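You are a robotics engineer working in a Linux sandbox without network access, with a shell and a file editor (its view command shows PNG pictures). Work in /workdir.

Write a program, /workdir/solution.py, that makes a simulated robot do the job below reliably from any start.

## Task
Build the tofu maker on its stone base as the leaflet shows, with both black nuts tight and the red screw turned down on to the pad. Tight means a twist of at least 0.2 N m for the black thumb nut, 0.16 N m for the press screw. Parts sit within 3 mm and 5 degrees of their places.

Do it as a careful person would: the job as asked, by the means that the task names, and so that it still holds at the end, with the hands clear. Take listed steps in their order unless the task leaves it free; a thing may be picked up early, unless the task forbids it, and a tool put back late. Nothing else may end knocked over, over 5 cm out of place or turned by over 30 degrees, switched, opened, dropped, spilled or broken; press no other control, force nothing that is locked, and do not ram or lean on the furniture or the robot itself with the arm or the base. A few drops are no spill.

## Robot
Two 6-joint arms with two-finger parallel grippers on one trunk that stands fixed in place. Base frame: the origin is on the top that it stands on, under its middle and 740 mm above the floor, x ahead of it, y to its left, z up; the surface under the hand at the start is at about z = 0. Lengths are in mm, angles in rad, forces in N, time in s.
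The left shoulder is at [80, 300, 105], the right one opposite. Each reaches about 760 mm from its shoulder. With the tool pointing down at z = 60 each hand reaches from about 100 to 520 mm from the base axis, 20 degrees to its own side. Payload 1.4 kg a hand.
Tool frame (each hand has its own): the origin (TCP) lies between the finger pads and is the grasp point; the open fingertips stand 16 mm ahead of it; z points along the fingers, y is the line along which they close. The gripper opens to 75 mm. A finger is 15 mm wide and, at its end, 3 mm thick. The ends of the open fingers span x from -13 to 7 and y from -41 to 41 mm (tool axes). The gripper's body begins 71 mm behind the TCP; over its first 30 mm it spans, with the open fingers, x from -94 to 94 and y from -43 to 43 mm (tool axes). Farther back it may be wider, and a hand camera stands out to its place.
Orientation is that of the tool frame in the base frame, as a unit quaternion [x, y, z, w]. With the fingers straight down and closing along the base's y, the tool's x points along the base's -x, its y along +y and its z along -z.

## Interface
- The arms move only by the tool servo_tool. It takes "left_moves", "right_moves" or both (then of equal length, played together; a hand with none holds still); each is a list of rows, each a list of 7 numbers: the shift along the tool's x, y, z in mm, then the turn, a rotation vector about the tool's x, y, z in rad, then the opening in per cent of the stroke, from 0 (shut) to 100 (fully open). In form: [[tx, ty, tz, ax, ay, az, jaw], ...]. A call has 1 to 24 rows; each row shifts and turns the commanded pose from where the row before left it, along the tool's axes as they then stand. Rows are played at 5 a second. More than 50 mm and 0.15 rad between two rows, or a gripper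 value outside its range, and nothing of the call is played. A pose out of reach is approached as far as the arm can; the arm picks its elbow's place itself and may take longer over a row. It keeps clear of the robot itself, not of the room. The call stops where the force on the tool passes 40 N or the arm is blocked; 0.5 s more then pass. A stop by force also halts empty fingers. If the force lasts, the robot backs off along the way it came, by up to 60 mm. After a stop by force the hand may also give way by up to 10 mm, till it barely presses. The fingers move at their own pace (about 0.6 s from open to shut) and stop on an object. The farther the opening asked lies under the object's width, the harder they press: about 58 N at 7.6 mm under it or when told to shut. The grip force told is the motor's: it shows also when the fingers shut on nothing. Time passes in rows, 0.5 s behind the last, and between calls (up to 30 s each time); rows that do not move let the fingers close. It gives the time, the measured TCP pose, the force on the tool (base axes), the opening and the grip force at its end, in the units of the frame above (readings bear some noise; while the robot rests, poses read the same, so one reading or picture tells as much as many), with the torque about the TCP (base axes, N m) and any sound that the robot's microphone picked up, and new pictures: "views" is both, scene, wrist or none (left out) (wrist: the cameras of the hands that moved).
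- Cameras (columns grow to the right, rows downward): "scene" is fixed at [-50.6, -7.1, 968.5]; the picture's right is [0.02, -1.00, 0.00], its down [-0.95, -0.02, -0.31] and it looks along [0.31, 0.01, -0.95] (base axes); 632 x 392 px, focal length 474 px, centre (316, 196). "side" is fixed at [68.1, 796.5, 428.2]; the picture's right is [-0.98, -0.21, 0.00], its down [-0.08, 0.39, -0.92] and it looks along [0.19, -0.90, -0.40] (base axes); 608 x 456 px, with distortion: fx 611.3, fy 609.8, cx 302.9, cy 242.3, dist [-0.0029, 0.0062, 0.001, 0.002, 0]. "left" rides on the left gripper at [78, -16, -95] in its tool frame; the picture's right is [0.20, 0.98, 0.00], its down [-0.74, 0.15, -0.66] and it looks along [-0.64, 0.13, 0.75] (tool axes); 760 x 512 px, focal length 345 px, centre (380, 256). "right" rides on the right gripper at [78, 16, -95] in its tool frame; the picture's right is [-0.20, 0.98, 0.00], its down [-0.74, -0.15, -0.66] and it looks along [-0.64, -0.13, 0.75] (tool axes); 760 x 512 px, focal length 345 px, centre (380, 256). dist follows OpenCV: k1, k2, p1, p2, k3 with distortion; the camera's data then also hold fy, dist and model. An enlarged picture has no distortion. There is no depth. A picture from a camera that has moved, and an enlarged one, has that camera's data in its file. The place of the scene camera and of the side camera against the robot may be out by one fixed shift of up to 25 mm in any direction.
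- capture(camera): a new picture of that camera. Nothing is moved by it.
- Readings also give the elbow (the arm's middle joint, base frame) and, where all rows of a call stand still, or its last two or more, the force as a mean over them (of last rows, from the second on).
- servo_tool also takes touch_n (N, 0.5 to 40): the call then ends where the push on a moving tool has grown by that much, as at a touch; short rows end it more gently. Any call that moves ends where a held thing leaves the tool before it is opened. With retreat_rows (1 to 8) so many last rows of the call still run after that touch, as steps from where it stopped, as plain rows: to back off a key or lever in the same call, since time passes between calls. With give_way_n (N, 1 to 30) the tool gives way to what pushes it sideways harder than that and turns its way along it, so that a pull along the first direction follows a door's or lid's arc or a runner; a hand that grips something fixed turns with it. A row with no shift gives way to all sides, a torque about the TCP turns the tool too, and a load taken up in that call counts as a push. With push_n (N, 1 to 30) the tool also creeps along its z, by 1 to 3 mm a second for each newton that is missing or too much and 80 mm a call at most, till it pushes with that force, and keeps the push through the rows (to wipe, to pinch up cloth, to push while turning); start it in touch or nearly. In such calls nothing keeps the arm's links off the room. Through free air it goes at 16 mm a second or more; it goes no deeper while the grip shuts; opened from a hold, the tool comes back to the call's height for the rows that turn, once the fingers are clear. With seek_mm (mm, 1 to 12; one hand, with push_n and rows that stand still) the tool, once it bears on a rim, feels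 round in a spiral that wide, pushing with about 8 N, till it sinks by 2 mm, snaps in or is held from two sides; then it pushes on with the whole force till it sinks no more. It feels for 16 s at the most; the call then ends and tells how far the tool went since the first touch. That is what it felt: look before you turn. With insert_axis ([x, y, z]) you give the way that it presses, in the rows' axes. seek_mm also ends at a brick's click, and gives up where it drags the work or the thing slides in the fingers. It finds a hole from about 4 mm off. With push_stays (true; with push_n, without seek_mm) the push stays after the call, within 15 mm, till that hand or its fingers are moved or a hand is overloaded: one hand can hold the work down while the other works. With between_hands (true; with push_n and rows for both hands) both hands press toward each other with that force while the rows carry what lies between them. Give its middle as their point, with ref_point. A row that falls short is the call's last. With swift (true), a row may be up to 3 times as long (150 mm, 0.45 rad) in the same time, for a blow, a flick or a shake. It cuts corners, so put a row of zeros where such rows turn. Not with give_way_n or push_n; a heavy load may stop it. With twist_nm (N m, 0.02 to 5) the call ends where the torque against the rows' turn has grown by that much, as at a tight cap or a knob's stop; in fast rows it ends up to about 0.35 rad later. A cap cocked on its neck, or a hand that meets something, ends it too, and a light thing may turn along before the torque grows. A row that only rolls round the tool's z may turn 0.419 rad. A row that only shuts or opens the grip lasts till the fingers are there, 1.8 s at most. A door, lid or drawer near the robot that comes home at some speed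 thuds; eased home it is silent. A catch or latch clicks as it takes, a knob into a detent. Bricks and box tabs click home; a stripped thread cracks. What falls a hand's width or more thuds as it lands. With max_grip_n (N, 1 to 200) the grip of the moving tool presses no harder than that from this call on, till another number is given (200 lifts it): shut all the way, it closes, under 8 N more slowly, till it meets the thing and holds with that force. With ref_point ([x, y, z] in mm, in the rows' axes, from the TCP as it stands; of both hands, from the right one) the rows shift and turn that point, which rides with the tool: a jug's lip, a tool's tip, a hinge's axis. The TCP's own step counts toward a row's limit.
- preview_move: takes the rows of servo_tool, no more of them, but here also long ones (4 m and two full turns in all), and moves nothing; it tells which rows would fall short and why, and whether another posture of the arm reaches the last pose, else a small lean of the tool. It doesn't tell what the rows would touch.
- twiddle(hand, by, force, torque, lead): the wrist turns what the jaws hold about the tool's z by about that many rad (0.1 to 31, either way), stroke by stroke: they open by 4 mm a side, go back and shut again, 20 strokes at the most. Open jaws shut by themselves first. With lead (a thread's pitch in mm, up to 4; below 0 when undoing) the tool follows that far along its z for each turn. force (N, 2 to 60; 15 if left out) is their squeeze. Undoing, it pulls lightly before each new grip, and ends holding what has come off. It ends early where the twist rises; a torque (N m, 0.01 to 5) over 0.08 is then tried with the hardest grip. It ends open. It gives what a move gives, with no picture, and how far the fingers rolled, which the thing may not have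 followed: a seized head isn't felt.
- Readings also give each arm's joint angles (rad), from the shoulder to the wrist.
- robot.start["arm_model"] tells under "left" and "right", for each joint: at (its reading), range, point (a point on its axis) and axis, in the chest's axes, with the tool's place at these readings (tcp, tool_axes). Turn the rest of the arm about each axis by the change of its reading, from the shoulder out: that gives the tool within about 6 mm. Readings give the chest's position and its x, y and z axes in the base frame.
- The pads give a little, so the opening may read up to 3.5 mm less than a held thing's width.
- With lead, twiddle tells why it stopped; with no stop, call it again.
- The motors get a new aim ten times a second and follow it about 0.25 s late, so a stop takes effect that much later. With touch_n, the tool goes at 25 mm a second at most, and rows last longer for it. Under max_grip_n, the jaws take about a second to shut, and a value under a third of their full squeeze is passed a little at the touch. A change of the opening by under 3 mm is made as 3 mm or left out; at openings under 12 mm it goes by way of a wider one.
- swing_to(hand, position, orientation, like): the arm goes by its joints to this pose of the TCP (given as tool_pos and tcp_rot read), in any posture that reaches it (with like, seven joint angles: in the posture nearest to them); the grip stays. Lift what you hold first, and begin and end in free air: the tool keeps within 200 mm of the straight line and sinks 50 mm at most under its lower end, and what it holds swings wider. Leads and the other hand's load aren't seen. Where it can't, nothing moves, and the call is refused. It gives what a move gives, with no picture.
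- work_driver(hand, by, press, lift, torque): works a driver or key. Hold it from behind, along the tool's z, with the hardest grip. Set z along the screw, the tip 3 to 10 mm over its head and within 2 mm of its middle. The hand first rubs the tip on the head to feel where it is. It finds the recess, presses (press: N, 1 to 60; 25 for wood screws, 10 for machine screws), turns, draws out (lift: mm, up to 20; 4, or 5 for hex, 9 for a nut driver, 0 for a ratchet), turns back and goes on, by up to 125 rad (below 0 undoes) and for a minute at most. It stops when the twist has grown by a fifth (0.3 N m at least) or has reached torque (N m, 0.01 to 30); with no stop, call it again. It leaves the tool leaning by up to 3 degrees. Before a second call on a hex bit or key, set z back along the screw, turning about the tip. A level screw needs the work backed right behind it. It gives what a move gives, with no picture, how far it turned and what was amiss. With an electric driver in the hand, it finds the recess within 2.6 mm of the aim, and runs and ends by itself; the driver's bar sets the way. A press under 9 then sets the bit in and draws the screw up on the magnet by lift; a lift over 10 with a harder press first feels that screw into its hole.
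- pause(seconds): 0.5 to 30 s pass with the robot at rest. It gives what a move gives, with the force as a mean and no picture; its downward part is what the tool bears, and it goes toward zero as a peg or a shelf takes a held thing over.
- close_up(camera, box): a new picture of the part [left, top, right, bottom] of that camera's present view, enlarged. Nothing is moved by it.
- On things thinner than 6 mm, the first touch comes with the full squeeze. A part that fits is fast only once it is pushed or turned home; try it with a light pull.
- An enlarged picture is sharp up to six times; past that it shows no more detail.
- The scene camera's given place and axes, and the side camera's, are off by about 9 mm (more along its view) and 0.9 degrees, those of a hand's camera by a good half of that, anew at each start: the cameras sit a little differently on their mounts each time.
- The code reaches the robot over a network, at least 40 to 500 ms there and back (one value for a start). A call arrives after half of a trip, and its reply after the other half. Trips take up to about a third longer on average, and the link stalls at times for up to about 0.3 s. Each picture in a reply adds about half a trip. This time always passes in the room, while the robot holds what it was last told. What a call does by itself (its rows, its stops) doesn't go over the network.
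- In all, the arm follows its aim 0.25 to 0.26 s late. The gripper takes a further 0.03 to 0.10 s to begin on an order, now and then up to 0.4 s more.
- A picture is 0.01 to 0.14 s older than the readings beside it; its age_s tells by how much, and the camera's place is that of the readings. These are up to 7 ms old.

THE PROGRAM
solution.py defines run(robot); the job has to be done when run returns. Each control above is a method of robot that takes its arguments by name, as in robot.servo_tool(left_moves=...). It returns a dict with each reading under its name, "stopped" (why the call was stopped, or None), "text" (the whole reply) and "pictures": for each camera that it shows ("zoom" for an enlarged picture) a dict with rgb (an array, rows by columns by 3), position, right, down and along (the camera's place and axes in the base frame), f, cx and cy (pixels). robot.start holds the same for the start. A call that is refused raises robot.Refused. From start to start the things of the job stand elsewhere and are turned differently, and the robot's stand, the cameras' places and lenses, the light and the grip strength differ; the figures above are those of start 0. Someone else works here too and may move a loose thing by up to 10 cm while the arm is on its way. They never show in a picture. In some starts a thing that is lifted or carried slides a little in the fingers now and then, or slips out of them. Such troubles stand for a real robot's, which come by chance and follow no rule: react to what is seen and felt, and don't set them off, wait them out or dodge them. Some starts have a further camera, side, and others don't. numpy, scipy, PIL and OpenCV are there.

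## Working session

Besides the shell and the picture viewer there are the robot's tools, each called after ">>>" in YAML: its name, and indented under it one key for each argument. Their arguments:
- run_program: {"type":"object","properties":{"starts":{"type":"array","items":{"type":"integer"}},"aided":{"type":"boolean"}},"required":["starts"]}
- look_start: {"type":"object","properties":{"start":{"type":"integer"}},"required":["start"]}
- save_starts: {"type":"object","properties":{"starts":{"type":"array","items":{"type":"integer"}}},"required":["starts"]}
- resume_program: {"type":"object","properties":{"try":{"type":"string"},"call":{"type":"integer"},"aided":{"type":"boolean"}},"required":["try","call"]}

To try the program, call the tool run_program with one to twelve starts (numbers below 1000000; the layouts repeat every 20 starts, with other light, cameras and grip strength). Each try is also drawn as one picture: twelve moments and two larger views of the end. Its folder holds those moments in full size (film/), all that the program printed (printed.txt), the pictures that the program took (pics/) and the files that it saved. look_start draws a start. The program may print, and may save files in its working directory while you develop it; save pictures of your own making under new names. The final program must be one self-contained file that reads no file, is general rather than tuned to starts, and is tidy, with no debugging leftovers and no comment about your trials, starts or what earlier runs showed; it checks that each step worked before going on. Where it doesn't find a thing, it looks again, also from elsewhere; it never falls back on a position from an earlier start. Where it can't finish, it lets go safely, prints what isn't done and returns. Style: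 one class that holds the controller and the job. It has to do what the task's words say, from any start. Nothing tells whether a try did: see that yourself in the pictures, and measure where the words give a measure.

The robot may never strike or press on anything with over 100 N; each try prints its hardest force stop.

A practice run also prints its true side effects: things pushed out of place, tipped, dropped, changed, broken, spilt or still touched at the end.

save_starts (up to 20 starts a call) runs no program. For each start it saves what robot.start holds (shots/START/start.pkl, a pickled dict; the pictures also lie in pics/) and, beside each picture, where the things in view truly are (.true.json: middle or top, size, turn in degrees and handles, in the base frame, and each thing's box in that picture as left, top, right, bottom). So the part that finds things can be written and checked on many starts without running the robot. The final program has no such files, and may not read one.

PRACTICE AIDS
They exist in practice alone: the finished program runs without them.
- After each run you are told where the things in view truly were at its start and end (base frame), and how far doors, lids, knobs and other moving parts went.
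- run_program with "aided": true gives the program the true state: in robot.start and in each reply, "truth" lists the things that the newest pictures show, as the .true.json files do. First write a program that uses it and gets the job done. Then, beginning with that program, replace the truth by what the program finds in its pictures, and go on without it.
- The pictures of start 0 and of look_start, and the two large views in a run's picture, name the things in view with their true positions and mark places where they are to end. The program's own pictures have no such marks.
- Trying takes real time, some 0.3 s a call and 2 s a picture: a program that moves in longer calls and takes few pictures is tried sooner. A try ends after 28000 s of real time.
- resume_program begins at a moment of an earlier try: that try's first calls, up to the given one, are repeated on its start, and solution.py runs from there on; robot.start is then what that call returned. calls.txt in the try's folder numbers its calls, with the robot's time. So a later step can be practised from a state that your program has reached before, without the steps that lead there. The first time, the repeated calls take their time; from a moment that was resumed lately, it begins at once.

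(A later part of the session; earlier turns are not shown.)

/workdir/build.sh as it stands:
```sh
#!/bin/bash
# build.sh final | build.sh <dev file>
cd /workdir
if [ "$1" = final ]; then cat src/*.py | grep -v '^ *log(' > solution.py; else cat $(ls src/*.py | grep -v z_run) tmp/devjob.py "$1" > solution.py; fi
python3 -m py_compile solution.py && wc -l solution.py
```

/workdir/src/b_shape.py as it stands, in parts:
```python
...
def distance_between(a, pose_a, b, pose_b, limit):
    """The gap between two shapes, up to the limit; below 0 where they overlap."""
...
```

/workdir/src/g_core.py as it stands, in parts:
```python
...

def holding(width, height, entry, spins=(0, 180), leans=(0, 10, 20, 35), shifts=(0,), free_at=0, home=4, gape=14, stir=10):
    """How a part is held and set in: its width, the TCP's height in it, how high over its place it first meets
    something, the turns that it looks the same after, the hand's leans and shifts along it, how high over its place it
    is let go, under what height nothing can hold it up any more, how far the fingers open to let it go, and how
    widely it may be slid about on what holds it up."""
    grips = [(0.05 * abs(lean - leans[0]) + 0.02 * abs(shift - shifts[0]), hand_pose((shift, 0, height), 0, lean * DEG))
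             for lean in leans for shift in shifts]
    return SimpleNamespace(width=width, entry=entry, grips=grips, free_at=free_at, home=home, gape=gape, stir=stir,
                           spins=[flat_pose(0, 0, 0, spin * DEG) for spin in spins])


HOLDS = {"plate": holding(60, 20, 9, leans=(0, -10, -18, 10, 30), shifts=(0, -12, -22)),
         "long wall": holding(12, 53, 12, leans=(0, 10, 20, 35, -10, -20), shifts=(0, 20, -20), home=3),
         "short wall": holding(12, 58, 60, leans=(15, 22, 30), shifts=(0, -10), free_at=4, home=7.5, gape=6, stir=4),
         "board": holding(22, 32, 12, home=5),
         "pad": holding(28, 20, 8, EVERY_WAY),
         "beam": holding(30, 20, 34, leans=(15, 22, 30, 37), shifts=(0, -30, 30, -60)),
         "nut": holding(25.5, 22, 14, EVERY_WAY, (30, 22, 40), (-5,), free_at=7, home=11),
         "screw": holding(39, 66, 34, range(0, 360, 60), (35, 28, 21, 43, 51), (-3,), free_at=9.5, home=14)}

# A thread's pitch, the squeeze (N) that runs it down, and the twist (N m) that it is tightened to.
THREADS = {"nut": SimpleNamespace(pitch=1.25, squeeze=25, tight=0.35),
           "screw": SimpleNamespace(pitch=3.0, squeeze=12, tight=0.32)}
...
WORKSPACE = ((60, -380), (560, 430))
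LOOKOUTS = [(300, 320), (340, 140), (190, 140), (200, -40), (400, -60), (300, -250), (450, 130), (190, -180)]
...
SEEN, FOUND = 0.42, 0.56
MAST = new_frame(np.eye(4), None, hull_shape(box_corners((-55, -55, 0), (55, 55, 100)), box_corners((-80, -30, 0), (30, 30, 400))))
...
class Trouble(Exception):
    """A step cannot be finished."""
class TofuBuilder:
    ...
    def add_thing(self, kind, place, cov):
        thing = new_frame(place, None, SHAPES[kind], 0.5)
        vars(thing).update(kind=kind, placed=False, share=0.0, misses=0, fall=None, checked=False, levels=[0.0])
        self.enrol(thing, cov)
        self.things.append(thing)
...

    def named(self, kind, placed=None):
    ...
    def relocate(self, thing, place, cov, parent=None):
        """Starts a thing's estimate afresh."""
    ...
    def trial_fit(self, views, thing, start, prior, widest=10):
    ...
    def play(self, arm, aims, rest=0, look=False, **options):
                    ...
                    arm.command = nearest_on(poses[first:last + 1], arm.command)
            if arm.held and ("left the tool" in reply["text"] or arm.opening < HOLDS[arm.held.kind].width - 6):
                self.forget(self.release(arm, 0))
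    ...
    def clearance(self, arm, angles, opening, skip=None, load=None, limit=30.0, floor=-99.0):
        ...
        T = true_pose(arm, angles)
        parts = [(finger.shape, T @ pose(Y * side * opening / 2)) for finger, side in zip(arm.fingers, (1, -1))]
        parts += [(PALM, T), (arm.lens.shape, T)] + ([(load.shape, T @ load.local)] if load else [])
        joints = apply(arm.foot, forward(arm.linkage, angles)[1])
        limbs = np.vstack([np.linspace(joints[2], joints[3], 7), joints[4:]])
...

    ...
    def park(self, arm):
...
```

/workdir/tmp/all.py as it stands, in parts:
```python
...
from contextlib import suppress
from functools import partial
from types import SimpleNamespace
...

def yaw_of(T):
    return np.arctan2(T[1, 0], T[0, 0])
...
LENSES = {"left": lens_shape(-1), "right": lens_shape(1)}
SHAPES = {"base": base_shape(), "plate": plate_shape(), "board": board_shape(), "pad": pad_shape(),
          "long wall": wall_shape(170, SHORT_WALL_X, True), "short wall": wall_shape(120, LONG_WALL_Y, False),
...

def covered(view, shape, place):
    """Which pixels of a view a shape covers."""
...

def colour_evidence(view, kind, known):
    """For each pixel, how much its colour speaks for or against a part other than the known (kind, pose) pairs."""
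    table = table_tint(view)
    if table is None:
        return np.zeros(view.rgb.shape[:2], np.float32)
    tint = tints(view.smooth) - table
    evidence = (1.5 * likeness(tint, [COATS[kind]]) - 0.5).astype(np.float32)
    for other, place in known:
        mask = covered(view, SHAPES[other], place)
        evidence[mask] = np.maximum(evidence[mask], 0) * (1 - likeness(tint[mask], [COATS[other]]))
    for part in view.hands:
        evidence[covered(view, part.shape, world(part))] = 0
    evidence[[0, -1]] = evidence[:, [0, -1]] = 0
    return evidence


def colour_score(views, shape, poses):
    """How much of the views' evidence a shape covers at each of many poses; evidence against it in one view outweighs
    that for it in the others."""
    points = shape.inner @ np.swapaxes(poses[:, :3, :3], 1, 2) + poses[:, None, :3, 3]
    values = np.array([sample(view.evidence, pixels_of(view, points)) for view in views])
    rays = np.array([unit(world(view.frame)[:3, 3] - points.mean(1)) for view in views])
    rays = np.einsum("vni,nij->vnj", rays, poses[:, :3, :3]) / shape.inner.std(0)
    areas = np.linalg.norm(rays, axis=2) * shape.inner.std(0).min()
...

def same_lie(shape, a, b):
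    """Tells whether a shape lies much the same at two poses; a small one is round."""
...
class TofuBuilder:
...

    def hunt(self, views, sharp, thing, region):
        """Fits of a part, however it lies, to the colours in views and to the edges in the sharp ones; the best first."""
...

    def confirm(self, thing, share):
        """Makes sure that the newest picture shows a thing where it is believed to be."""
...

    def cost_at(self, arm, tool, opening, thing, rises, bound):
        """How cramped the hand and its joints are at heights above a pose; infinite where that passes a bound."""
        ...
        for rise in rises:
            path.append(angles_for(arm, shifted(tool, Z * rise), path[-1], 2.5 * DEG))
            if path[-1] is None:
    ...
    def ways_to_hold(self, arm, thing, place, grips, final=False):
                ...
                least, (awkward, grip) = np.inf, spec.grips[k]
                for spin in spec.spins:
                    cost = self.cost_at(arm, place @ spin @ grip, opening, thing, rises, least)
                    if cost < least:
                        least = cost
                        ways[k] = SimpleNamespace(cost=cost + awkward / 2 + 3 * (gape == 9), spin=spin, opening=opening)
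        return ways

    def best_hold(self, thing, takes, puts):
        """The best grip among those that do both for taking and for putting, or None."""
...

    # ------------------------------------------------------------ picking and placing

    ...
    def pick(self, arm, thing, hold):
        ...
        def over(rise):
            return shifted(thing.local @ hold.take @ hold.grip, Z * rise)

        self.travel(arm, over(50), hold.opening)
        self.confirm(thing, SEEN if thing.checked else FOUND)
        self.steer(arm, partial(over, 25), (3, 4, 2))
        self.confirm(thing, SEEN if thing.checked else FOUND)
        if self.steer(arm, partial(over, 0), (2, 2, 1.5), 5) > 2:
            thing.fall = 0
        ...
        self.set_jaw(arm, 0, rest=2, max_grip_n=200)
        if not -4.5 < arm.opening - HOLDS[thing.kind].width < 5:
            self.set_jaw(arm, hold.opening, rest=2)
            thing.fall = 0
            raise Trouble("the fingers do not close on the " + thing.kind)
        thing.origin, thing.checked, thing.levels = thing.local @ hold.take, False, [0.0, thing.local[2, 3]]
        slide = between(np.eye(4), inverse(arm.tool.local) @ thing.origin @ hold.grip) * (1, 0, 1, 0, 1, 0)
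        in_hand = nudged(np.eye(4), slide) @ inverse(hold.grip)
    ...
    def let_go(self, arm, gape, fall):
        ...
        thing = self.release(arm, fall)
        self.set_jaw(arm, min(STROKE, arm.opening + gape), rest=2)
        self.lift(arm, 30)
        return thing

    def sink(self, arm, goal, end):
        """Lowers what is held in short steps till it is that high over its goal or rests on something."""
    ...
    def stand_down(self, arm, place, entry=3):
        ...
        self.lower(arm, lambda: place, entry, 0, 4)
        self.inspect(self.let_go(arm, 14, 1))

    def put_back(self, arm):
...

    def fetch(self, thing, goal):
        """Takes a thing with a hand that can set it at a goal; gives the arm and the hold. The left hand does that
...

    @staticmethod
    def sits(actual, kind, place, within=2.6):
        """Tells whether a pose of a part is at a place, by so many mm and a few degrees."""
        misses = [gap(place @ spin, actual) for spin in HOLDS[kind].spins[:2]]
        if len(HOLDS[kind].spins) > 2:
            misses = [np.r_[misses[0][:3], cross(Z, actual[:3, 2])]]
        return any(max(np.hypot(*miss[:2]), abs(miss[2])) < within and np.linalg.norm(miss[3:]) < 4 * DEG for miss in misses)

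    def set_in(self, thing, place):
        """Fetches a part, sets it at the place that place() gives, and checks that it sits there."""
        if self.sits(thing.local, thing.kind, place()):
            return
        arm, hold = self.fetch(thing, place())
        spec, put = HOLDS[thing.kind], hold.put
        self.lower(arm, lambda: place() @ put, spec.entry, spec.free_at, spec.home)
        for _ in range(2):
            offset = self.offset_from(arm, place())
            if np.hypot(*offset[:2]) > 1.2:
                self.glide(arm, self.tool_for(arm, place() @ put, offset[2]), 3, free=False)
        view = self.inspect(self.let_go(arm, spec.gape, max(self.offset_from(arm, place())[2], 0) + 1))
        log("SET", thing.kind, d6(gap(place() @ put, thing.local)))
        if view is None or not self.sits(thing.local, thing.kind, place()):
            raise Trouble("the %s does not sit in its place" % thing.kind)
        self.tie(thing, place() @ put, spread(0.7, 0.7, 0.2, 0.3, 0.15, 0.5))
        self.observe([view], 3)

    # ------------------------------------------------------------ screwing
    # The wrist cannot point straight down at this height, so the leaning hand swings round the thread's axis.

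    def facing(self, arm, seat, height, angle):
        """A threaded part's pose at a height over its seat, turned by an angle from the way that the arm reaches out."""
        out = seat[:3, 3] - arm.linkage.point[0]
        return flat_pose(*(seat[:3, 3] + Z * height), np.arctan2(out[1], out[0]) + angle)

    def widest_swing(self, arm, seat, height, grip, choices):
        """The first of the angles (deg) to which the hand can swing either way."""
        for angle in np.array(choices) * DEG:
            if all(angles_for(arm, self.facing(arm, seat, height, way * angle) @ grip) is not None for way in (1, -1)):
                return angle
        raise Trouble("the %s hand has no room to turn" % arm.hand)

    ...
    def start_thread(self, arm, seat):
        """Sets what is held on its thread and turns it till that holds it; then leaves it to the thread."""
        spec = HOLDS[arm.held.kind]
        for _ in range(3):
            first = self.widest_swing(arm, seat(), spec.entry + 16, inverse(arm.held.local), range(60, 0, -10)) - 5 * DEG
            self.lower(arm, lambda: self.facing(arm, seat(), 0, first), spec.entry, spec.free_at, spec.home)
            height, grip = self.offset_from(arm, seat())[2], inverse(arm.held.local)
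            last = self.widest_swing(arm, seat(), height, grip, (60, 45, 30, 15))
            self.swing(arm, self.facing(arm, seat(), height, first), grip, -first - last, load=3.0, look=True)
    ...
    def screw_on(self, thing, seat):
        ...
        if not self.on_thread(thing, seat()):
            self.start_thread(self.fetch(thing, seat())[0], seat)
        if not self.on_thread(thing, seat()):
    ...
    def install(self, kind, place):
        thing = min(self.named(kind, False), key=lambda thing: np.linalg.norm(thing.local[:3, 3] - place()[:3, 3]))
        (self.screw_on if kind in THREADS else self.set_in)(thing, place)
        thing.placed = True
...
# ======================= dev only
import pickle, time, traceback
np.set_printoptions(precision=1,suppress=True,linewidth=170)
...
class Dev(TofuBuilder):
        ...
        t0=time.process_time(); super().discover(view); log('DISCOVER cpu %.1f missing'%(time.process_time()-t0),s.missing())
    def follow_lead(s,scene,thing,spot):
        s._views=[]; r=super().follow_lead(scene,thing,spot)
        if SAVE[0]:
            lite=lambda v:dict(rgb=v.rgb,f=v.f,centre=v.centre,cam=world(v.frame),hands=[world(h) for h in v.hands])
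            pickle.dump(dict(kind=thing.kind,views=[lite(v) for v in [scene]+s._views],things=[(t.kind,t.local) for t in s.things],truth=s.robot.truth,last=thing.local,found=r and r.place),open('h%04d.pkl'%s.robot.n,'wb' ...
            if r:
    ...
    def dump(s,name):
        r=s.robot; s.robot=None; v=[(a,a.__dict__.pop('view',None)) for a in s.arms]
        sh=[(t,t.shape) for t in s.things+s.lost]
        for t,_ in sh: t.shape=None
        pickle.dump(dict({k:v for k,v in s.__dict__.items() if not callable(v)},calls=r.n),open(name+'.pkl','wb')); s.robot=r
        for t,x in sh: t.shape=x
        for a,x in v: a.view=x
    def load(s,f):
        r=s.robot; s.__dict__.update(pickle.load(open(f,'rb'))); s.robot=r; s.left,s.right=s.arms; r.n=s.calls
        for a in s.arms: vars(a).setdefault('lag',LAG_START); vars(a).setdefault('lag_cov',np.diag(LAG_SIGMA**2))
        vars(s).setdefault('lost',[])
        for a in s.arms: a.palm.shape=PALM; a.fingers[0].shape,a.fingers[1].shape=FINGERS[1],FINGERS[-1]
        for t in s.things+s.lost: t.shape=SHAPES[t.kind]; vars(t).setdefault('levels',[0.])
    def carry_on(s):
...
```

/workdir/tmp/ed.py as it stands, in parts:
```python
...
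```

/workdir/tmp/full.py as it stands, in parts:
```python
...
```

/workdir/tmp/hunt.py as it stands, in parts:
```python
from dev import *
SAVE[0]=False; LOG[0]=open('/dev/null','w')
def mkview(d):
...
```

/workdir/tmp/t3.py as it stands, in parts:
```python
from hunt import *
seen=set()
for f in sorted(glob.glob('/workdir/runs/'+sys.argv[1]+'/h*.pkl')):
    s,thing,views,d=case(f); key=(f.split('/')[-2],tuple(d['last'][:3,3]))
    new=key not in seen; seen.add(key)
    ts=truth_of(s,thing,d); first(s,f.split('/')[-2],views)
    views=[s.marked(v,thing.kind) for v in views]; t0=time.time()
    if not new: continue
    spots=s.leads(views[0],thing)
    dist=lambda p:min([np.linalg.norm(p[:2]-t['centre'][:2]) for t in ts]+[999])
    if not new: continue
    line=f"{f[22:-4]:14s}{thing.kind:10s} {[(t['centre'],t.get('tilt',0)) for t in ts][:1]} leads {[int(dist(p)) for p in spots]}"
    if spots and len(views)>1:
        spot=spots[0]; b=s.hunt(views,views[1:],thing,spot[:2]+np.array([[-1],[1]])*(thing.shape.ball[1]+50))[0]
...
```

```bash
cd /workdir && cp -r src src_033 && cat > tmp/e40.py <<'EOF'
from ed import *
# ---- holds
sub(A,"from functools import partial","from functools import cache, partial")
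sub(A,'''def yaw_of(T):''','''def backed(tool, by, slant):
    """A tool's pose drawn back: along its fingers for as far as slant, and straight up from there."""
    return shifted(tool @ pose(-Z * min(by, slant)), Z * max(by - slant, 0))


def yaw_of(T):''')
sub(G,'''def holding(width, height, entry, spins=(0, 180), leans=(0, 10, 20, 35), shifts=(0,), free_at=0, home=4, gape=14, stir=10):
    """How a part is held and set in: its width, the TCP's height in it, how high over its place it first meets
    something, the turns that it looks the same after, the hand's leans and shifts along it, how high over its place it
    is let go, under what height nothing can hold it up any more, how far the fingers open to let it go, and how
    widely it may be slid about on what holds it up."""
    grips = [(0.05 * abs(lean - leans[0]) + 0.02 * abs(shift - shifts[0]), hand_pose((shift, 0, height), 0, lean * DEG))
             for lean in leans for shift in shifts]
''','''def holding(width, height, entry, spins=(0, 180), leans=(0, 10, 20, 35), shifts=(0,), veers=(0,),
            free_at=0, home=4, gape=14, stir=10):
    """How a part is held and set in: its width, the TCP's height in it, how high over its place it first meets
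    something, the turns that it looks the same after, the hand's leans, shifts and turns on it, how high over its place
    it is let go, under what height nothing can hold it up any more, how far the fingers open to let it go, and how
    widely it may be slid about on what holds it up."""
    grips = [(0.05 * abs(lean - leans[0]) + 0.02 * abs(shift - shifts[0]) + 0.5 * veer,
              flat_pose(0, 0, 0, veer * DEG) @ hand_pose((shift, 0, height), 0, lean * DEG))
             for veer in veers for lean in leans for shift in shifts]
''')
sub(G,'(35, 28, 21, 43, 51), (-3,), free_at=9.5','(35, 28, 21, 43, 51), (-3,), (0, 30), free_at=9.5')
sub(G,'''# A thread's pitch,''','''# How a part that has fallen may be pinched: the width, the axis that the fingers close along, and the points between
# their tips. Then the sides (of SIDES) that it may be set down on, first the one from which it is set in.
PINCHES = {"plate": [(60, Y, [(0, 0, 6), (22, 0, 6), (44, 0, 6)]), (12, Z, [(0, 20, 6), (0, -20, 6), (44, 0, 6)])],
           "long wall": [(12, Y, [(x, 0, z) for x in (0, 35, 76) for z in (10, 50)]),
                         (60, Z, [(0, 0, 30), (38, 0, 30), (77, 0, 30)]), (17.5, X, [(76.25, 0, 44), (76.25, 0, 51)])],
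           "short wall": [(12, Y, [(x, 0, z) for x in (0, 52) for z in (10, 50)]),
                          (60, Z, [(0, 0, 30), (52, 0, 30)]), (61, X, [(0, 0, 12), (0, 0, 19)]),
                          (16.5, X, [(51.75, 0, 12), (51.75, 0, 19)])],
           "board": [(22, Y, [(0, 0, 24), (35, 0, 24), (64, 0, 22)]), (59, Y, [(0, 0, 6), (40, 0, 6)]),
                     (32, Z, [(35, 0, 16)]), (20, Z, [(64, 0, 22)])],
           "pad": [(28, Y, [(0, 0, 8), (0, 0, 11)]), (16, Z, [(0, 0, 8)])],
           "beam": [(30, Y, [(0, 0, 10), (40, 0, 10), (80, 0, 10)]), (20, Z, [(20, 0, 10), (70, 0, 10)])],
           "nut": [(25.5, Y, [(0, 0, 10.5)]), (16, Z, [(0, 0, 8)])],
           "screw": [(43.7, X, [(0, 0, 61)]), (39, Y, [(0, 0, 61)]), (9.4, X, [(0, 0, 38)])]}
RESTS = {"plate": [0], "long wall": [0, 1, 2], "short wall": [0, 1, 2], "board": [0], "pad": [0, 3, 4], "beam": [0],
         "nut": [0, 3, 4], "screw": [1, 2]}
PINCH_GAPE, PINCH_SLANT = 9.0, 35.0


def hand_parts(tool, opening):
    """The fingers and the palm, as (shape, pose) pairs."""
    return [(FINGERS[side], tool @ pose(Y * side * opening / 2)) for side in (1, -1)] + [(PALM, tool)]


@cache
def pinches_of(kind):
    """The tool's poses in a part's frame that pinch it from any side, with their widths and how unsure they are."""
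    shape, found = SHAPES[kind], []
    for width, axis, points in PINCHES[kind]:
        across = np.c_[np.roll(axis, -1), axis, np.roll(axis, 1)]
        for point, angle, flip, depth in itertools.product(points, range(0, 360, 4), (0, np.pi), (-3, 0, 3, 7, 12)):
            grip = pose(point, across @ turn(Y * angle * DEG) @ turn(Z * flip)) @ pose(Z * (depth - 16))
            unsure = 12 / (depth + 5) + np.linalg.norm(point - shape.ball[0]) / 30 + 20 / width
            found.append((grip, width, unsure))
    return SimpleNamespace(**dict(zip(("grips", "widths", "unsure"), map(np.array, zip(*found)))))


@cache
def slides_on(kind, k):
    """Tells whether the open fingers get to one of a part's pinches without touching it."""
    grip, opening = pinches_of(kind).grips[k], pinches_of(kind).widths[k] + PINCH_GAPE
    return all(distance_between(SHAPES[kind], np.eye(4), shape, place, 3) > 1.5
               for back in (0, 15, PINCH_SLANT) for shape, place in hand_parts(grip @ pose(-Z * back), opening))


def awkwardness(tools, widths):
    """How far from upright and how near to the table the hand is at many poses; infinite where that will not do."""
    up, height = tools[..., 2, :3], tools[..., 2, 3]
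    tips = height + 16 * up[..., 2] - 7 * np.abs(up[..., 0]) - (widths / 2 + 7) * np.abs(up[..., 1])
    body = height + (up @ HAND_CORNERS.T).min(-1)
    cost = 3 * (1 + up[..., 2]) + 10 * np.abs(up[..., 1]) + 2 / np.maximum(tips, 1) + 30 / np.maximum(body, 1)
    return np.where((tips > 1) & (body > 4) & (np.abs(up[..., 1]) < 0.5) & (up[..., 2] < -0.3), cost, np.inf)


# A thread's pitch,''')
sub(C,'''SHAPES = {"base"''','''HAND_CORNERS = np.vstack([shape.skin[ConvexHull(shape.skin).vertices] for shape in (PALM, *LENSES.values())])
SHAPES = {"base"''')
sub(G,'''        parts = [(finger.shape, T @ pose(Y * side * opening / 2)) for finger, side in zip(arm.fingers, (1, -1))]
        parts += [(PALM, T), (arm.lens.shape, T)] + ([(load.shape, T @ load.local)] if load else [])
''','''        parts = hand_parts(T, opening) + [(arm.lens.shape, T)] + ([(load.shape, T @ load.local)] if load else [])
''')
sub(G,'arm.opening < HOLDS[arm.held.kind].width - 6','arm.opening < arm.held.hold.width - 6')
# ---- planner
sub(I,'''    def cost_at(self, arm, tool, opening, thing, rises, bound):''','''    def cost_at(self, arm, tool, opening, thing, rises, bound=np.inf, slant=0.0):''')
sub(I,'angles_for(arm, shifted(tool, Z * rise), path[-1], 2.5 * DEG)','angles_for(arm, backed(tool, rise, slant), path[-1], 2.5 * DEG)')
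sub(I,'''                for spin in spec.spins:
                    cost = self.cost_at(arm, place @ spin @ grip, opening, thing, rises, least)
                    if cost < least:''','''                for spin in spec.spins:
                    tool = place @ spin @ grip
                    level = abs(tool[2, 1]) < 10 * DEG and awkwardness(shifted(tool, Z), opening) < np.inf
                    cost = self.cost_at(arm, tool, opening, thing, rises, least) if level else np.inf
                    if cost < least:''')
span(I,'    def best_hold(','    # ------------------------------------------------------------ picking','''    @staticmethod
    def best_hold(thing, takes, puts):
        """The best grip among those that do both for taking and for putting, or None."""
        spec = HOLDS[thing.kind]
        holds = [SimpleNamespace(cost=takes[k].cost + puts[k].cost, grip=spec.grips[k][1], width=spec.width, slant=0.0,
                                 take=takes[k].spin, put=puts[k].spin, opening=takes[k].opening)
                 for k in takes if k in puts]
        return min(holds, key=lambda hold: hold.cost, default=None)

    def free_spots(self, thing, spots):
        """Those of some poses on the table that are free, each with a cost; the roomiest and nearest first."""
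        free = []
        for spot in spots:
            room, (x, y) = 40.0, spot[:2, 3]
            for body in self.things + self.holders + self.fences + [MAST]:
                if body is not thing and room > 12:
                    room = distance_between(body.shape, body.local, thing.shape, spot, room)
            if room > 12:
                free.append((np.hypot(x - 60, abs(y) + 300) / 100 + max(200 - x, 0) / 30 + 20 / room, spot))
        return sorted(free, key=lambda entry: entry[0])

    def plan_ferry(self, taker, thing, puts):
        """The arm, hold and spot that best bring an upright thing to where a hand can take it on, or None."""
        every, plans = range(len(HOLDS[thing.kind].grips)), []
        bringers = [(arm, self.ways_to_hold(arm, thing, thing.local, every)) for arm in self.arms]
        bringers = [(arm, takes) for arm, takes in bringers if takes]
        if not bringers or thing.kind == "screw":
            return None
        yaws = np.arange(0, 180, 30) * DEG if len(HOLDS[thing.kind].spins) == 2 else [0.0]
        spots = [flat_pose(x, y, 0, yaw) for x in range(150, 421, 20) for y in range(-160, 141, 20) for yaw in yaws]
        for cost, spot in self.free_spots(thing, spots)[:200]:
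            taking = self.best_hold(thing, self.ways_to_hold(taker, thing, spot, puts), puts)
            for arm, takes in bringers if taking else []:
                hold = self.best_hold(thing, takes, self.ways_to_hold(arm, thing, spot, takes))
                if hold:
                    plans.append(SimpleNamespace(cost=cost + taking.cost + hold.cost, arm=arm, hold=hold, spot=spot @ hold.put))
            if len(plans) >= 12:
                break
        return min(plans, key=lambda plan: plan.cost, default=None)

    def plan_turn(self, taker, thing, puts):
        """The first of the fewest moves that bring a thing, however it lies, to where a hand can take it on, or None."""
        kind, pinches, spins = thing.kind, pinches_of(thing.kind), np.array(HOLDS[thing.kind].spins)
        rests = [pose(-Z * (thing.shape.skin @ SIDES[k][2]).min(), SIDES[k]) for k in RESTS[kind]]
        places = [flat_pose(x, y, 0, yaw) for x, y, yaw in self.draws.uniform((140, -260, 0), (440, 300, 2 * np.pi), (700, 3))]
        spots = [self.free_spots(thing, [place @ rest for place in places])[:200] for rest in rests]
        at_rest = np.array([awkwardness(rest @ pinches.grips, pinches.widths) for rest in rests])

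        @cache
        def ahead(moves):
            """For each rest and pinch, how awkward it is at best to go on from there in so many more moves."""
            if moves:
                return at_rest + (at_rest + pinches.unsure + ahead(moves - 1).min(0)).min(1, keepdims=True)
            return at_rest + np.array([[0 if k == RESTS[kind][0] or kind == "screw" else np.inf] for k in RESTS[kind]])

        def cost_of(arm, k, place):
            opening = pinches.widths[k] + PINCH_GAPE
            return self.cost_at(arm, place @ pinches.grips[k], opening, thing, (0, 15, 35, 55), slant=PINCH_SLANT)

        @cache
        def goes_on(rest, n, moves):
            spot = spots[rest][n][1]
            return bool(next(takes(spot, moves - 1, 30), None) if moves else self.ways_to_hold(taker, thing, spot, puts))

        @cache
        def put(a, k, moves):
            """A spot where an arm can leave the thing from a pinch, so many moves from the end; its cost first."""
            costs = ((cost + cost_of(self.arms[a], k, spot), rest, n) for rest in np.flatnonzero(ahead(moves)[:, k] < np.inf)
                     for n, (cost, spot) in enumerate(spots[rest]))
            fitting = sorted(itertools.islice((entry for entry in costs if entry[0] < np.inf), 8))
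            return next(((cost, spots[rest][n][1]) for cost, rest, n in fitting if goes_on(rest, n, moves)), None)

        def takes(place, moves, tries):
            costs = awkwardness(place @ spins[:, None] @ pinches.grips, pinches.widths) + pinches.unsure + ahead(moves).min(0)
            order = np.argsort(costs * self.draws.uniform(1, 1.5, costs.shape), axis=None)[:np.isfinite(costs).sum()]
            options = ((s, k) for s, k in zip(*np.unravel_index(order, costs.shape)) if slides_on(kind, k))
            for (s, k), (a, arm) in itertools.product(itertools.islice(options, tries), enumerate(self.arms)):
                cost = costs[s, k] + cost_of(arm, k, place @ spins[s])
                if cost < np.inf and put(a, k, moves):
                    width = pinches.widths[k]
                    hold = SimpleNamespace(grip=pinches.grips[k], take=spins[s], width=width, opening=width + PINCH_GAPE,
                                           slant=PINCH_SLANT)
                    yield SimpleNamespace(cost=cost + put(a, k, moves)[0], arm=arm, hold=hold, spot=put(a, k, moves)[1])

        for moves in range(3):
            plans = list(itertools.islice(takes(thing.local, moves, 400), 6))
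            if plans:
                log("turn plan", moves, [round(float(plan.cost), 1) for plan in plans])
                return min(plans, key=lambda plan: plan.cost)
        return None

''')
sub(I,'return shifted(thing.local @ hold.take @ hold.grip, Z * rise)','return backed(thing.local @ hold.take @ hold.grip, rise, hold.slant)')
sub(I,'''        self.travel(arm, over(50), hold.opening)
        self.confirm(thing, SEEN if thing.checked else FOUND)
        self.steer(arm, partial(over, 25), (3, 4, 2))
        self.confirm(thing, SEEN if thing.checked else FOUND)
''','''        sure = SEEN if thing.checked else FOUND - 0.06
        self.travel(arm, over(50), hold.opening)
        self.confirm(thing, sure)
        self.steer(arm, partial(over, 25), (3, 4, 2))
        self.confirm(thing, sure)
''')
sub(I,'arm.opening - HOLDS[thing.kind].width < 5:\n            self.set_jaw(arm, hold.opening, rest=2)','arm.opening - hold.width < 5:\n            self.set_jaw(arm, hold.opening, rest=2)')
sub(I,'''        thing.origin, thing.checked, thing.levels = thing.local @ hold.take, False, [0.0, thing.local[2, 3]]
''','''        thing.hold, thing.origin = hold, thing.local @ hold.take
        thing.checked, thing.levels = False, [0.0, SLAB_TOP, thing.local[2, 3]]
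''')
sub(I,'''        self.set_jaw(arm, min(STROKE, arm.opening + gape), rest=2)
        self.lift(arm, 30)
''','''        self.set_jaw(arm, min(STROKE, arm.opening + gape), rest=2)
        if thing.hold.slant:
            self.glide(arm, arm.tool.local @ pose(-Z * thing.hold.slant), 8)
        self.lift(arm, 30)
''')
sub(I,'''        self.inspect(self.let_go(arm, 14, 1))
''','''        thing = self.let_go(arm, min(14, arm.held.hold.opening - arm.held.hold.width), 1)
        if self.inspect(thing) is None:
            raise Trouble("the %s is not where it was set down" % thing.kind)
''')
span(I,'    def fetch(','    @staticmethod\n    def sits','''    def plan_fetch(self, thing, goal):
        """The next move toward setting a thing at a goal, by the left hand if it can; the last move has no spot."""
        for arm in self.arms:
            place = self.facing(arm, goal, 0, 0) if thing.kind in THREADS else goal
            puts = self.ways_to_hold(arm, thing, place, range(len(HOLDS[thing.kind].grips)), final=True)
            hold = self.best_hold(thing, self.ways_to_hold(arm, thing, thing.local, puts), puts)
            if hold:
                return SimpleNamespace(arm=arm, hold=hold, spot=None)
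            move = puts and (self.plan_ferry(arm, thing, puts) or self.plan_turn(arm, thing, puts))
            if move:
                return move
        thing.fall = 0
        raise Trouble("no hand can get at the " + thing.kind)

    def fetch(self, thing, goal):
        """Takes a thing with a hand that can set it at a goal, by way of spots on the table if need be."""
        for _ in range(5):
            move = self.plan_fetch(thing, goal)
            log("MOVE", thing.kind, move.arm.hand, move.hold.width, move.hold.slant, move.hold.grip[:3, 3], None if move.spot is None else (move.spot[:3, 3], move.spot[:3, 2]))
            self.pick(move.arm, thing, move.hold)
            if move.spot is None:
                return move.arm
            self.stand_down(move.arm, move.spot)
        raise Trouble("the %s does not come to lie within reach" % thing.kind)

''')
sub(I,'''        arm, hold = self.fetch(thing, place())
        spec, put = HOLDS[thing.kind], hold.put
''','''        arm = self.fetch(thing, place())
        spec, put = HOLDS[thing.kind], thing.hold.put
''')
sub(J,'self.start_thread(self.fetch(thing, seat())[0], seat)','self.start_thread(self.fetch(thing, seat()), seat)')
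sub(J,'''        spec = HOLDS[arm.held.kind]
        for _ in range(3):
            first = self.widest_swing(arm, seat(), spec.entry + 16, inverse(arm.held.local), range(60, 0, -10)) - 5 * DEG
            self.lower(arm, lambda: self.facing(arm, seat(), 0, first), spec.entry, spec.free_at, spec.home)
            height, grip = self.offset_from(arm, seat())[2], inverse(arm.held.local)
''','''        spec, unveer = HOLDS[arm.held.kind], flat_pose(0, 0, 0, np.pi - yaw_of(arm.held.hold.grip))
        for _ in range(3):
            grip = unveer @ inverse(arm.held.local)
            first = self.widest_swing(arm, seat(), spec.entry + 16, grip, range(60, 0, -10)) - 5 * DEG
            self.lower(arm, lambda: self.facing(arm, seat(), 0, first) @ unveer, spec.entry, spec.free_at, spec.home)
            height, grip = self.offset_from(arm, seat())[2], unveer @ inverse(arm.held.local)
''')
sub(K,'''        thing = min(self.named(kind, False), key=lambda thing: np.linalg.norm(thing.local[:3, 3] - place()[:3, 3]))
''','''        """Sets in a part of a kind: one that has been handled if there is one, or else the nearest."""
        thing = min(self.named(kind, False),
                    key=lambda thing: (thing.hold is None, np.linalg.norm(thing.local[:3, 3] - place()[:3, 3])))
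''')
sub(G,'fall=None, checked=False, levels=[0.0])','fall=None, checked=False,\n                           hold=None, levels=[0.0])')
sub(DEV,"vars(t).setdefault('levels',[0.])","vars(t).setdefault('levels',[0.]); vars(t).setdefault('hold',None)")
EOF
cd tmp && python3 e40.py && cd .. && ./build.sh tmp/full.py && ls runs/032_start127/*.pkl runs/032_start138/*.pkl runs/033_start0/*.pkl | tr '\n' ' '
```

```text
2443 solution.py
runs/032_start127/rec.pkl runs/032_start127/s0011.pkl runs/032_start127/s0021.pkl runs/032_start127/s0024.pkl runs/032_start127/s0026.pkl runs/032_start127/s0028.pkl runs/032_start127/s0030.pkl runs/032_start127/s0032.pkl runs/032_start127/s0034.pkl runs/032_start138/rec.pkl runs/032_start138/s0011.pkl runs/032_start138/s0033.pkl runs/032_start138/s0082.pkl runs/032_start138/s0106.pkl runs/032_start138/s0163.pkl runs/032_start138/s0213.pkl runs/032_start138/s0264.pkl runs/032_start138/s0291.pkl runs/032_start138/s0299.pkl runs/032_start138/s0316.pkl runs/032_start138/s0328.pkl runs/032_start138/s0340.pkl runs/032_start138/s0352.pkl runs/032_start138/s0364.pkl runs/032_start138/s0376.pkl runs/033_start0/d0082.pkl runs/033_start0/d0108.pkl runs/033_start0/h0028.pkl runs/033_start0/h0032.pkl runs/033_start0/h0034.pkl runs/033_start0/h0054.pkl runs/033_start0/h0055.pkl runs/033_start0/h0061.pkl runs/033_start0/h0082.pkl runs/033_start0/h0108.pkl runs/033_start0/h0126.pkl runs/033_start0/h0132.pkl runs/033_start0/h0133.pkl runs/033_start0/h0150.pkl runs/033_start0/h0151.pkl runs/033_start0/h0154.pkl runs/033_start0/rec.pkl 
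```

```bash
cd /workdir && cat > tmp/e41.py <<'EOF'
from ed import *
sub(G,'''"pad": [0, 3, 4], "beam": [0],
         "nut": [0, 3, 4], "screw": [1, 2]}''','''"pad": [0, 3], "beam": [0],
         "nut": [0, 3], "screw": [1]}''')
sub(I,'''            return at_rest + np.array([[0 if k == RESTS[kind][0] or kind == "screw" else np.inf] for k in RESTS[kind]])
''','''            return np.where(np.arange(len(rests))[:, None] == 0, at_rest, np.inf)
''')
EOF
cd tmp && python3 e41.py && cat > t5.py <<'EOF'
from dev import *
SAVE[0]=False; LOG[0]=open('/dev/null','w')
rng=np.random.default_rng(int(sys.argv[1]))
STATES={'plate':'138/s0011','long wall':'138/s0033','short wall':'138/s0163','board':'138/s0264','pad':'138/s0291','beam':'120/','nut':'120/','screw':'120/'}
def state(kind):
    run=rng.choice([120,121,123,124,125,132,133,135])
    for f in sorted(glob.glob(f'/workdir/runs/032_start{run}/s*.pkl')):
        s=load_state(0,f[14:]); st=s.next_step()
        if st and st[0]==kind: s.mark_surroundings(); return s,st[1]
for spec in sys.argv[2:]:
    kind,side,n=spec.split(':'); kind=kind.replace('_',' ')
    for _ in range(int(n)):
        s,place=state(kind); thing=s.named(kind,False)[0]; R=SIDES[int(side)]
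        rest=pose(-Z*(thing.shape.skin@R[2]).min(),R)
        while True:
            T=flat_pose(rng.uniform(150,430),rng.uniform(-300,350),0,rng.uniform(0,6.3))@rest
            if s.free_spots(thing,[T]): break
        thing.local=T; t0=time.time(); out=[]
        try:
            for _ in range(5):
                m=s.plan_fetch(thing,place())
                if m.spot is None: out.append(f'final {m.arm.hand[0]} {m.hold.cost:.0f}'); break
                a=thing.local@m.hold.take@m.hold.grip; b=m.spot@m.hold.grip
                lean=lambda t:int(np.degrees(np.arctan2(-t[2,0],-t[2,2])))
                out.append(f'{m.arm.hand[0]} w{m.hold.width:.0f} {lean(a)}>{lean(b)} tip{apply(a,Z*16)[2]:.0f}/{apply(b,Z*16)[2]:.0f} @{m.spot[0,3]:.0f},{m.spot[1,3]:.0f} c{m.cost:.0f}'); thing.local=m.spot
        except Trouble as e: out.append('FAIL')
        print(kind,side,T[:2,3].round().astype(int),int(yaw_of(T@inverse(rest))/DEG),' | '.join(out),'%.0fs'%(time.time()-t0),flush=True)
EOF
(OMP_NUM_THREADS=1 timeout 560 python3 t5.py 1 pad:3:4 nut:3:3 screw:1:4 nut:5:2 screw:5:2 > o1.txt 2>&1 &  OMP_NUM_THREADS=1 timeout 560 python3 t5.py 2 long_wall:1:5 short_wall:1:5 long_wall:5:1 > o2.txt 2>&1; wait); cat o1.txt o2.txt
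```

```text
pad 3 [ 416 -206] -17 r w28 10>10 tip7/7 @208,6 c18 | l w28 50>-40 tip14/8 @312,-58 c17 | final l 4 18s
pad 3 [237 -25] -61 r w28 -42>48 tip14/11 @203,38 c15 | final l 3 6s
pad 3 [301 -86] -75 r w28 50>-40 tip14/11 @192,-5 c16 | final l 3 8s
pad 3 [235  -5] 48 l w28 1>1 tip11/11 @208,6 c18 | l w28 50>-40 tip14/11 @332,-42 c16 | final l 4 18s
nut 3 [229  15] -5 l w16 4>4 tip10/10 @219,-10 c19 | r w26 -42>48 tip13/10 @211,-8 c16 | final l 1 13s
nut 3 [161  44] 165 r w26 14>14 tip10/10 @208,6 c19 | l w26 49>-40 tip13/10 @203,167 c19 | final l 1 18s
nut 3 [223 246] -176 l w16 7>8 tip6/6 @202,-53 c19 | r w26 49>-40 tip13/10 @173,-17 c17 | final l 1 16s
screw 1 [173 256] -49 r w44 19>19 tip8/8 @205,30 c18 | l w44 -12>-12 tip8/8 @329,-32 c11 | final l 17 50s
screw 1 [209 240] 22 l w9 -24>-24 tip8/8 @183,53 c21 | final l 39 25s
screw 1 [ 381 -193] 135 r w44 0>0 tip22/22 @277,-18 c23 | r w44 12>12 tip8/8 @221,60 c10 | final l 24 82s
screw 1 [ 344 -184] 143 r w44 4>4 tip7/7 @204,-41 c12 | l w44 0>0 tip7/7 @285,-25 c10 | final l 33 48s
nut 5 [ 152 -129] 152 l w26 -39>50 tip6/13 @202,-35 c29 | r w26 46>-43 tip15/13 @166,-9 c23 | final l 1 18s
nut 5 [ 302 -172] 0 r w26 -40>50 tip5/13 @203,38 c28 | l w26 49>-40 tip13/10 @317,-115 c17 | final l 1 14s
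screw 5 [ 218 -133] 26 l w9 46>-43 tip30/17 @204,149 c19 | l w44 -12>-12 tip8/8 @298,-48 c10 | final l 18 97s
screw 5 [255 -26] -119 l w9 49>-40 tip30/17 @204,149 c19 | l w44 -3>-3 tip16/16 @205,123 c12 | final l 28 107s
long wall 1 [ 167 -164] -156 r w18 -28>62 tip6/51 @256,-41 c22 | final l 2 5s
long wall 1 [162 274] -158 l w18 -4>-4 tip3/3 @177,-101 c27 | r w18 -31>58 tip6/51 @269,-56 c18 | final l 2 16s
long wall 1 [ 180 -298] -32 r w18 -35>54 tip6/51 @214,-39 c18 | final l 2 4s
long wall 1 [174   5] -147 r w60 1>1 tip3/3 @201,-6 c21 | r w18 44>-45 tip6/51 @356,-124 c21 | final l 3 17s
long wall 1 [ 205 -257] -60 r w18 35>-54 tip6/44 @201,-78 c19 | final l 2 5s
short wall 1 [ 420 -291] -75 r w16 44>-45 tip8/14 @160,-188 c27 | final l 5 2s
short wall 1 [179  49] 0 r w61 44>-45 tip8/14 @165,-132 c24 | final l 5 4s
short wall 1 [184  -6] -52 r w16 44>-45 tip8/14 @160,-188 c28 | final l 5 3s
short wall 1 [311 -76] -105 l w61 44>-45 tip6/12 @287,-59 c27 | final l 8 8s
short wall 1 [163 127] -74 l w60 -2>-2 tip6/6 @182,21 c21 | l w61 44>-45 tip8/14 @328,-85 c24 | final l 4 14s
long wall 5 [ 339 -120] -26 FAIL 3s
```

```bash
cd /workdir && cat > tmp/e42.py <<'EOF'
from ed import *
sub(G,'"long wall": [0, 1, 2], "short wall": [0, 1, 2]','"long wall": [0, 1, 2, 5], "short wall": [0, 1, 2, 5]')
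# ---- evidence
span(F,'def colour_evidence(','def colour_score(','''def colour_evidence(view, kind, known):
    """For each pixel, how much its colour speaks for or against a part other than the known (kind, pose) pairs."""
    table = table_tint(view)
    if table is None:
        return np.zeros(view.rgb.shape[:2], np.float32)
    tint = tints(view.smooth) - table
    evidence = (np.maximum(1.5 * likeness(tint, [COATS[kind]]), 0.7 * likeness(tint, TOPS[kind].colours)) - 0.5).astype(np.float32)
    for other, place in known:
        mask = covered(view, [(SHAPES[other], place)])
        evidence[mask] = np.maximum(evidence[mask], 0) * (1 - likeness(tint[mask], [COATS[other]]))
    evidence[covered(view, [(part.shape, world(part)) for part in view.hands])] = 0
    evidence[[0, -1]] = evidence[:, [0, -1]] = 0
    return evidence


def unchanged(view, earlier):
    """Which pixels of a fixed camera's view look as they did in an earlier one."""
    change = tints(cv2.blur(view.smooth, (3, 3))) - tints(cv2.blur(earlier.smooth, (3, 3)))
    change = (change - np.median(change[::5, ::5], axis=(0, 1))) / (0.05, 0.06, 0.12)
    return cv2.dilate(cv2.blur(dot(change, change), (3, 3)), np.ones((3, 3))) < 1


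''')
span(F,'def covered(','def colour_evidence(','''def covered(view, parts):
    """Which pixels of a view some (shape, pose) pairs cover."""
    mask = np.zeros(view.rgb.shape[:2], np.uint8)
    for shape, place in parts:
        for skin in shape.skins:
            points = apply(inverse(world(view.frame)) @ place, skin)
            pixels = project(view, points[points[:, 2] > 10]).round().astype(np.int32)
            if len(pixels) > 2:
                cv2.fillConvexPoly(mask, cv2.convexHull(pixels), 1)
    return cv2.dilate(mask, np.ones((5, 5))) > 0


''')
span(H,'    def hunt(','    def confirm(','''    def changes(self, kind):
        """The scene camera's view with its evidence for a part of a kind; what looks as it did at first is none."""
        for arm in self.arms:
            self.park(arm)
        scene = self.marked(self.scene_view(), kind)
        then, now = ([(SHAPES[other], place) for other, place in known] for known in (self.first_known, self.known()))
        hands = [(part.shape, world(part)) for part in scene.hands + self.first_scene.hands]
        stale = unchanged(scene, self.first_scene) & ~covered(scene, hands + [part for part, (other, _) in zip(then, self.first_known) if other == kind])
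        scene.evidence[stale] = np.where(covered(scene, now), 0, -0.5)[stale]
        return scene

    def hunt(self, views, sharp, thing, region, hints=()):
        """Fits of a part, however it lies, to the colours in views and to the edges in the sharp ones; the best first."""
        def tried(start):
            trial = self.trial_fit(sharp, thing, start, spread(3, 3, 3, 6, 6, 6), 8)
            trial.colour = colour_score(views, thing.shape, trial.place[None])[0]
            trial.merit = np.sqrt(trial.amount * max(trial.colour + 0.1, 0)) * max(trial.share - 0.3, 0.02)
            log("   hunt", trial.place[:3, 3], trial.place[:3, 2], "%.2f %.0f %.2f" % (trial.share, trial.amount, trial.colour))
            return trial

        starts = likely_poses(views, thing.shape, region, self.draws, 12 if thing.shape.ball[1] > 30 else 24)
        trials = sorted(map(tried, starts + list(hints)), key=lambda trial: -trial.merit)
        trials += [tried(flipped(thing.shape, trial.place)) for trial in trials[:3]]
        return sorted(trials, key=lambda trial: -trial.merit)

    def follow_lead(self, scene, thing, lead):
        """Looks from three sides for a lost part that may lie at a pose or near it; gives its fit, or None."""
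        views, hints = [], [lead]
        for reach in (130, 40, 30):
            spot = apply(hints[0], thing.shape.ball[0])
            views.append(self.marked(self.view_from_aslant(pose(spot), views), thing.kind))
            region = spot[:2] + np.array([[-1], [1]]) * (thing.shape.ball[1] + reach)
            best, *others = self.hunt([scene] + views, views, thing, region, hints)
            log("LEAD", len(views), best.place[:3, 3], best.place[:3, 2], "%.2f %.0f %.2f" % (best.share, best.amount, best.colour))
            if best.colour < 0.05 or best.share < 0.35 and best.colour < 0.2:
                return None
            hints = [trial.place for trial in [best] + others[:3]]
        if thing.kind in ("plate", "beam") and best.place[2, 2] < 0:
            best.place = flipped(thing.shape, best.place)
        return (self.settled(views, thing, best) or best) if best.share > FOUND - 0.04 else None

    def leads(self, scene, thing):
        """Poses to look at for a lost part: where the scene camera shows its like, where it was last, then all over."""
        table, middle = table_tint(scene), thing.shape.ball[0]
        guesses = [] if table is None else top_guesses(scene, table, thing.kind, 0, *WORKSPACE)
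        upright, leads = self.best_guess(scene, table, thing.kind, guesses), []
        for trial in self.hunt([scene], [scene], thing, WORKSPACE, [] if upright is None else [upright]):
            if trial.colour > 0.05 and all(np.linalg.norm(apply(trial.place - lead, middle)) > 60 for lead in leads):
                leads.append(trial.place)
        spots = [thing.local[:2, 3], *sorted(LOOKOUTS, key=lambda spot: np.linalg.norm(spot - thing.local[:2, 3]))]
        return leads[:3] + [flat_pose(*spot, 10) for spot in spots]

    def recover(self, thing):
        """Finds a part that fell or was moved."""
        scene = self.changes(thing.kind)
        for lead in self.leads(scene, thing):
            best = None
            with suppress(Trouble):
                best = self.follow_lead(scene, thing, lead)
            if best:
                self.relocate(thing, best.place, spread(2, 2, 1, 1, 1, 2))
                thing.fall, thing.misses, thing.checked, thing.placed = None, 0, True, False
                self.lost = [other for other in self.lost if other is not thing]
                self.things.append(thing)
                return
        raise Trouble("the %s is not found" % thing.kind)

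''')
sub(F,'def same_lie(','''def flipped(shape, place):
    return place @ pose(2 * shape.ball[0], SIDES[-1])


def same_lie(''')
sub(DEV,'''    def follow_lead(s,scene,thing,spot):
        s._views=[]; r=super().follow_lead(scene,thing,spot)''','''    def follow_lead(s,scene,thing,spot):
        s._views=[]; log('FOLLOW',thing.kind,spot[:3,3],spot[:3,2]); r=super().follow_lead(scene,thing,spot)''')
sub(DEV,"last=thing.local,found","last=thing.local,lead=spot,first=lite(s.first_scene),first_known=s.first_known,found")
sub(DEV,"        sh=[(t,t.shape) for t in s.things+s.lost]\n","        sh=[(t,t.shape) for t in s.things+s.lost]; fs=s.first_scene\n        if fs is not None:\n            if not os.path.exists('first.pkl'): pickle.dump(fs,open('first.pkl','wb'))\n            s.first_scene=os.path.abspath('first.pkl')\n")
sub(DEV,"        for t,x in sh: t.shape=x\n","        for t,x in sh: t.shape=x\n        s.first_scene=fs\n")
sub(DEV,"        vars(s).setdefault('lost',[])\n","        vars(s).setdefault('lost',[])\n        if isinstance(vars(s).get('first_scene'),str): s.first_scene=pickle.load(open(os.path.dirname(f)+'/first.pkl','rb'))\n")
sub(DEV,"import pickle, time, traceback","import pickle, time, traceback, os")
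EOF
cd tmp && python3 e42.py && python3 - <<'EOF'
s=open('hunt.py').read()
s+='''
def scene_of(s,kind,view):
    s.arms=[]; s.scene_view=lambda:view; return s.changes(kind)
'''
open('hunt.py','w').write(s)
open('t3.py','w').write('''from hunt import *
seen=set()
for f in sorted(sum((glob.glob('/workdir/runs/'+a+'/h*.pkl') for a in sys.argv[1:]),[])):
    s,thing,views,d=case(f); key=(f.split('/')[-2],tuple(d['last'][:3,3]))
    if key in seen: continue
    seen.add(key)
    ts=truth_of(s,thing,d); first(s,f.split('/')[-2],views); t0=time.time()
    if 'first' in d: s.first_scene=mkview(d['first']); s.first_known=d['first_known']
    scene=scene_of(s,thing.kind,views[0]); spots=[apply(l,thing.shape.ball[0]) for l in s.leads(scene,thing)[:-8]]
    dist=lambda p:min([np.linalg.norm(p[:2]-t['centre'][:2]) for t in ts]+[999])
    line=f"{f[22:-4]:14s}{thing.kind:10s} {[(t['centre'],t.get('tilt',0)) for t in ts][:1]} leads {[int(dist(p)) for p in spots]}"
    print(line.replace('.0,',',').replace('.0]',']'),f'{time.time()-t0:.0f}s',flush=True)
''')
EOF
(OMP_NUM_THREADS=1 timeout 570 python3 t3.py '033_start[0-2]' 033_start10 > o1.txt 2>&1 & OMP_NUM_THREADS=1 timeout 570 python3 t3.py '033_start[3-9]' > o2.txt 2>&1; wait); cat o1.txt o2.txt
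```

```text
t0/h0028      short wall [([363, -111, 6], 90)] leads [0, 57] 2s
t0/h0054      nut        [([223, -21, 12], 90)] leads [442, 450, 123] 2s
t0/h0082      screw      [([268, 82, 28], 105)] leads [17, 3, 149] 1s
t0/h0108      pad        [([255, -148, 20], 0)] leads [0, 3] 2s
t0/h0126      long wall  [([312, -75, 18], 90)] leads [5, 21, 41] 2s
t0/h0150      nut        [([223, -12, 12], 90)] leads [0, 388, 411, 81] 1s
t1/h0035      nut        [([205, -31, 8], 0)] leads [1, 478, 485, 14] 2s
t1/h0067      screw      [([279, -58, 47], 180)] leads [28, 85] 1s
t1/h0090      long wall  [([324, -269, 41], 17)] leads [20, 89, 25] 2s
t1/h0119      pad        [([312, -33, 8], 180)] leads [1, 47] 2s
t1/h0141      short wall [([367, -109, 6], 90)] leads [0, 20] 2s
t1/h0167      nut        [([434, -59, 12], 90)] leads [5, 11] 1s
t10/h0027     long wall  [([421, -132, 6], 90)] leads [2, 81] 2s
t10/h0060     pad        [([164, -75, 14], 90)] leads [1, 69] 2s
t10/h0093     screw      [([181, -133, 20], 90)] leads [1, 6, 48, 187] 1s
t10/h0117     pad        [([148, -70, 14], 90)] leads [2, 24] 2s
t10/h0136     plate      [([352, 99, 47], 1)] leads [7, 8] 2s
t2/h0038      nut        [([366, 174, 40], 0)] leads [282, 400, 4] 2s
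t2/h0060      pad        [([195, -73, 8], 0)] leads [0, 48] 2s
t2/h0079      long wall  [([309, -62, 21], 82)] leads [3, 59] 1s
t2/h0100      short wall [([238, 169, 6], 90)] leads [1, 80] 2s
t2/h0124      screw      [([300, 368, 20], 90)] leads [3, 73] 1s
t2/h0139      nut        [([314, -46, 9], 11)] leads [521, 469, 3] 1s
t3/h0035      nut        [([337, 202, 44], 90)] leads [630, 24] 2s
t3/h0062      plate      [([361, 140, 47], 1)] leads [6, 4] 2s
t3/h0093      pad        [([255, 164, 14], 83)] leads [4, 83] 1s
t3/h0135      screw      [([220, 97, 20], 90)] leads [54, 121] 1s
t3/h0157      short wall [([298, -223, 41], 28)] leads [14, 20] 2s
t4/h0031      beam       [([169, -32, 17], 176)] leads [1, 42] 2s
t4/h0066      screw      [([349, 182, 46], 73)] leads [0, 18] 1s
t4/h0089      short wall [([250, -43, 18], 90)] leads [0, 17] 2s
t4/h0113      long wall  [([225, -352, 6], 90)] leads [1, 32, 34] 2s
t4/h0138      nut        [([302, -188, 12], 90)] leads [540, 62] 1s
t6/h0038      pad        [([158, -66, 14], 83)] leads [2, 22] 2s
t6/h0060      short wall [([217, -34, 6], 90)] leads [2, 14, 26] 2s
t6/h0082      long wall  [([315, -135, 21], 92)] leads [2, 69] 2s
t6/h0105      nut        [([297, 5, 8], 0)] leads [1, 401, 96] 1s
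t6/h0131      board      [([326, 165, 61], 1)] leads [4, 296, 4] 1s
t9/h0034      pad        [([221, -149, 8], 180)] leads [1, 69] 2s
t9/h0050      screw      [([294, -159, 38], 171)] leads [3, 81] 1s
t9/h0077      nut        [([315, 0, 8], 180)] leads [0, 479, 444, 30] 2s
t9/h0100      long wall  [([261, -55, 18], 90)] leads [302, 365, 306, 33] 2s
```

```bash
cd /workdir/tmp && cat > t2.py <<'EOF'
from hunt import *
rows=[]
for a in sys.argv[1:]:
    f='/workdir/runs/'+a+'.pkl'
    s,thing,views,d=case(f); first(s,f.split('/')[-2],views)
    if 'first' in d: s.first_scene=mkview(d['first']); s.first_known=d['first_known']
    scene=scene_of(s,thing.kind,views[0]); ls=s.leads(scene,thing)[:-9]
    rows.append(show(scene,s,thing,ls,1.0)); print(a,[l[:3,3] for l in ls])
cv2.imwrite('m.png',np.vstack(rows))
EOF
OMP_NUM_THREADS=1 python3 t2.py 033_start0/h0054 033_start9/h0100 033_start4/h0138
```

```text
033_start0/h0054 [array([232. , 420.7,  50.3]), array([232.9, 426. , 145.9])]
033_start9/h0100 [array([ 277.8, -355.2,  106.8]), array([ 205.1, -413.4,   38.4]), array([ 286.3, -378.1,   18.8])]
033_start4/h0138 [array([ 71.9, 300.2,  27.2])]
```

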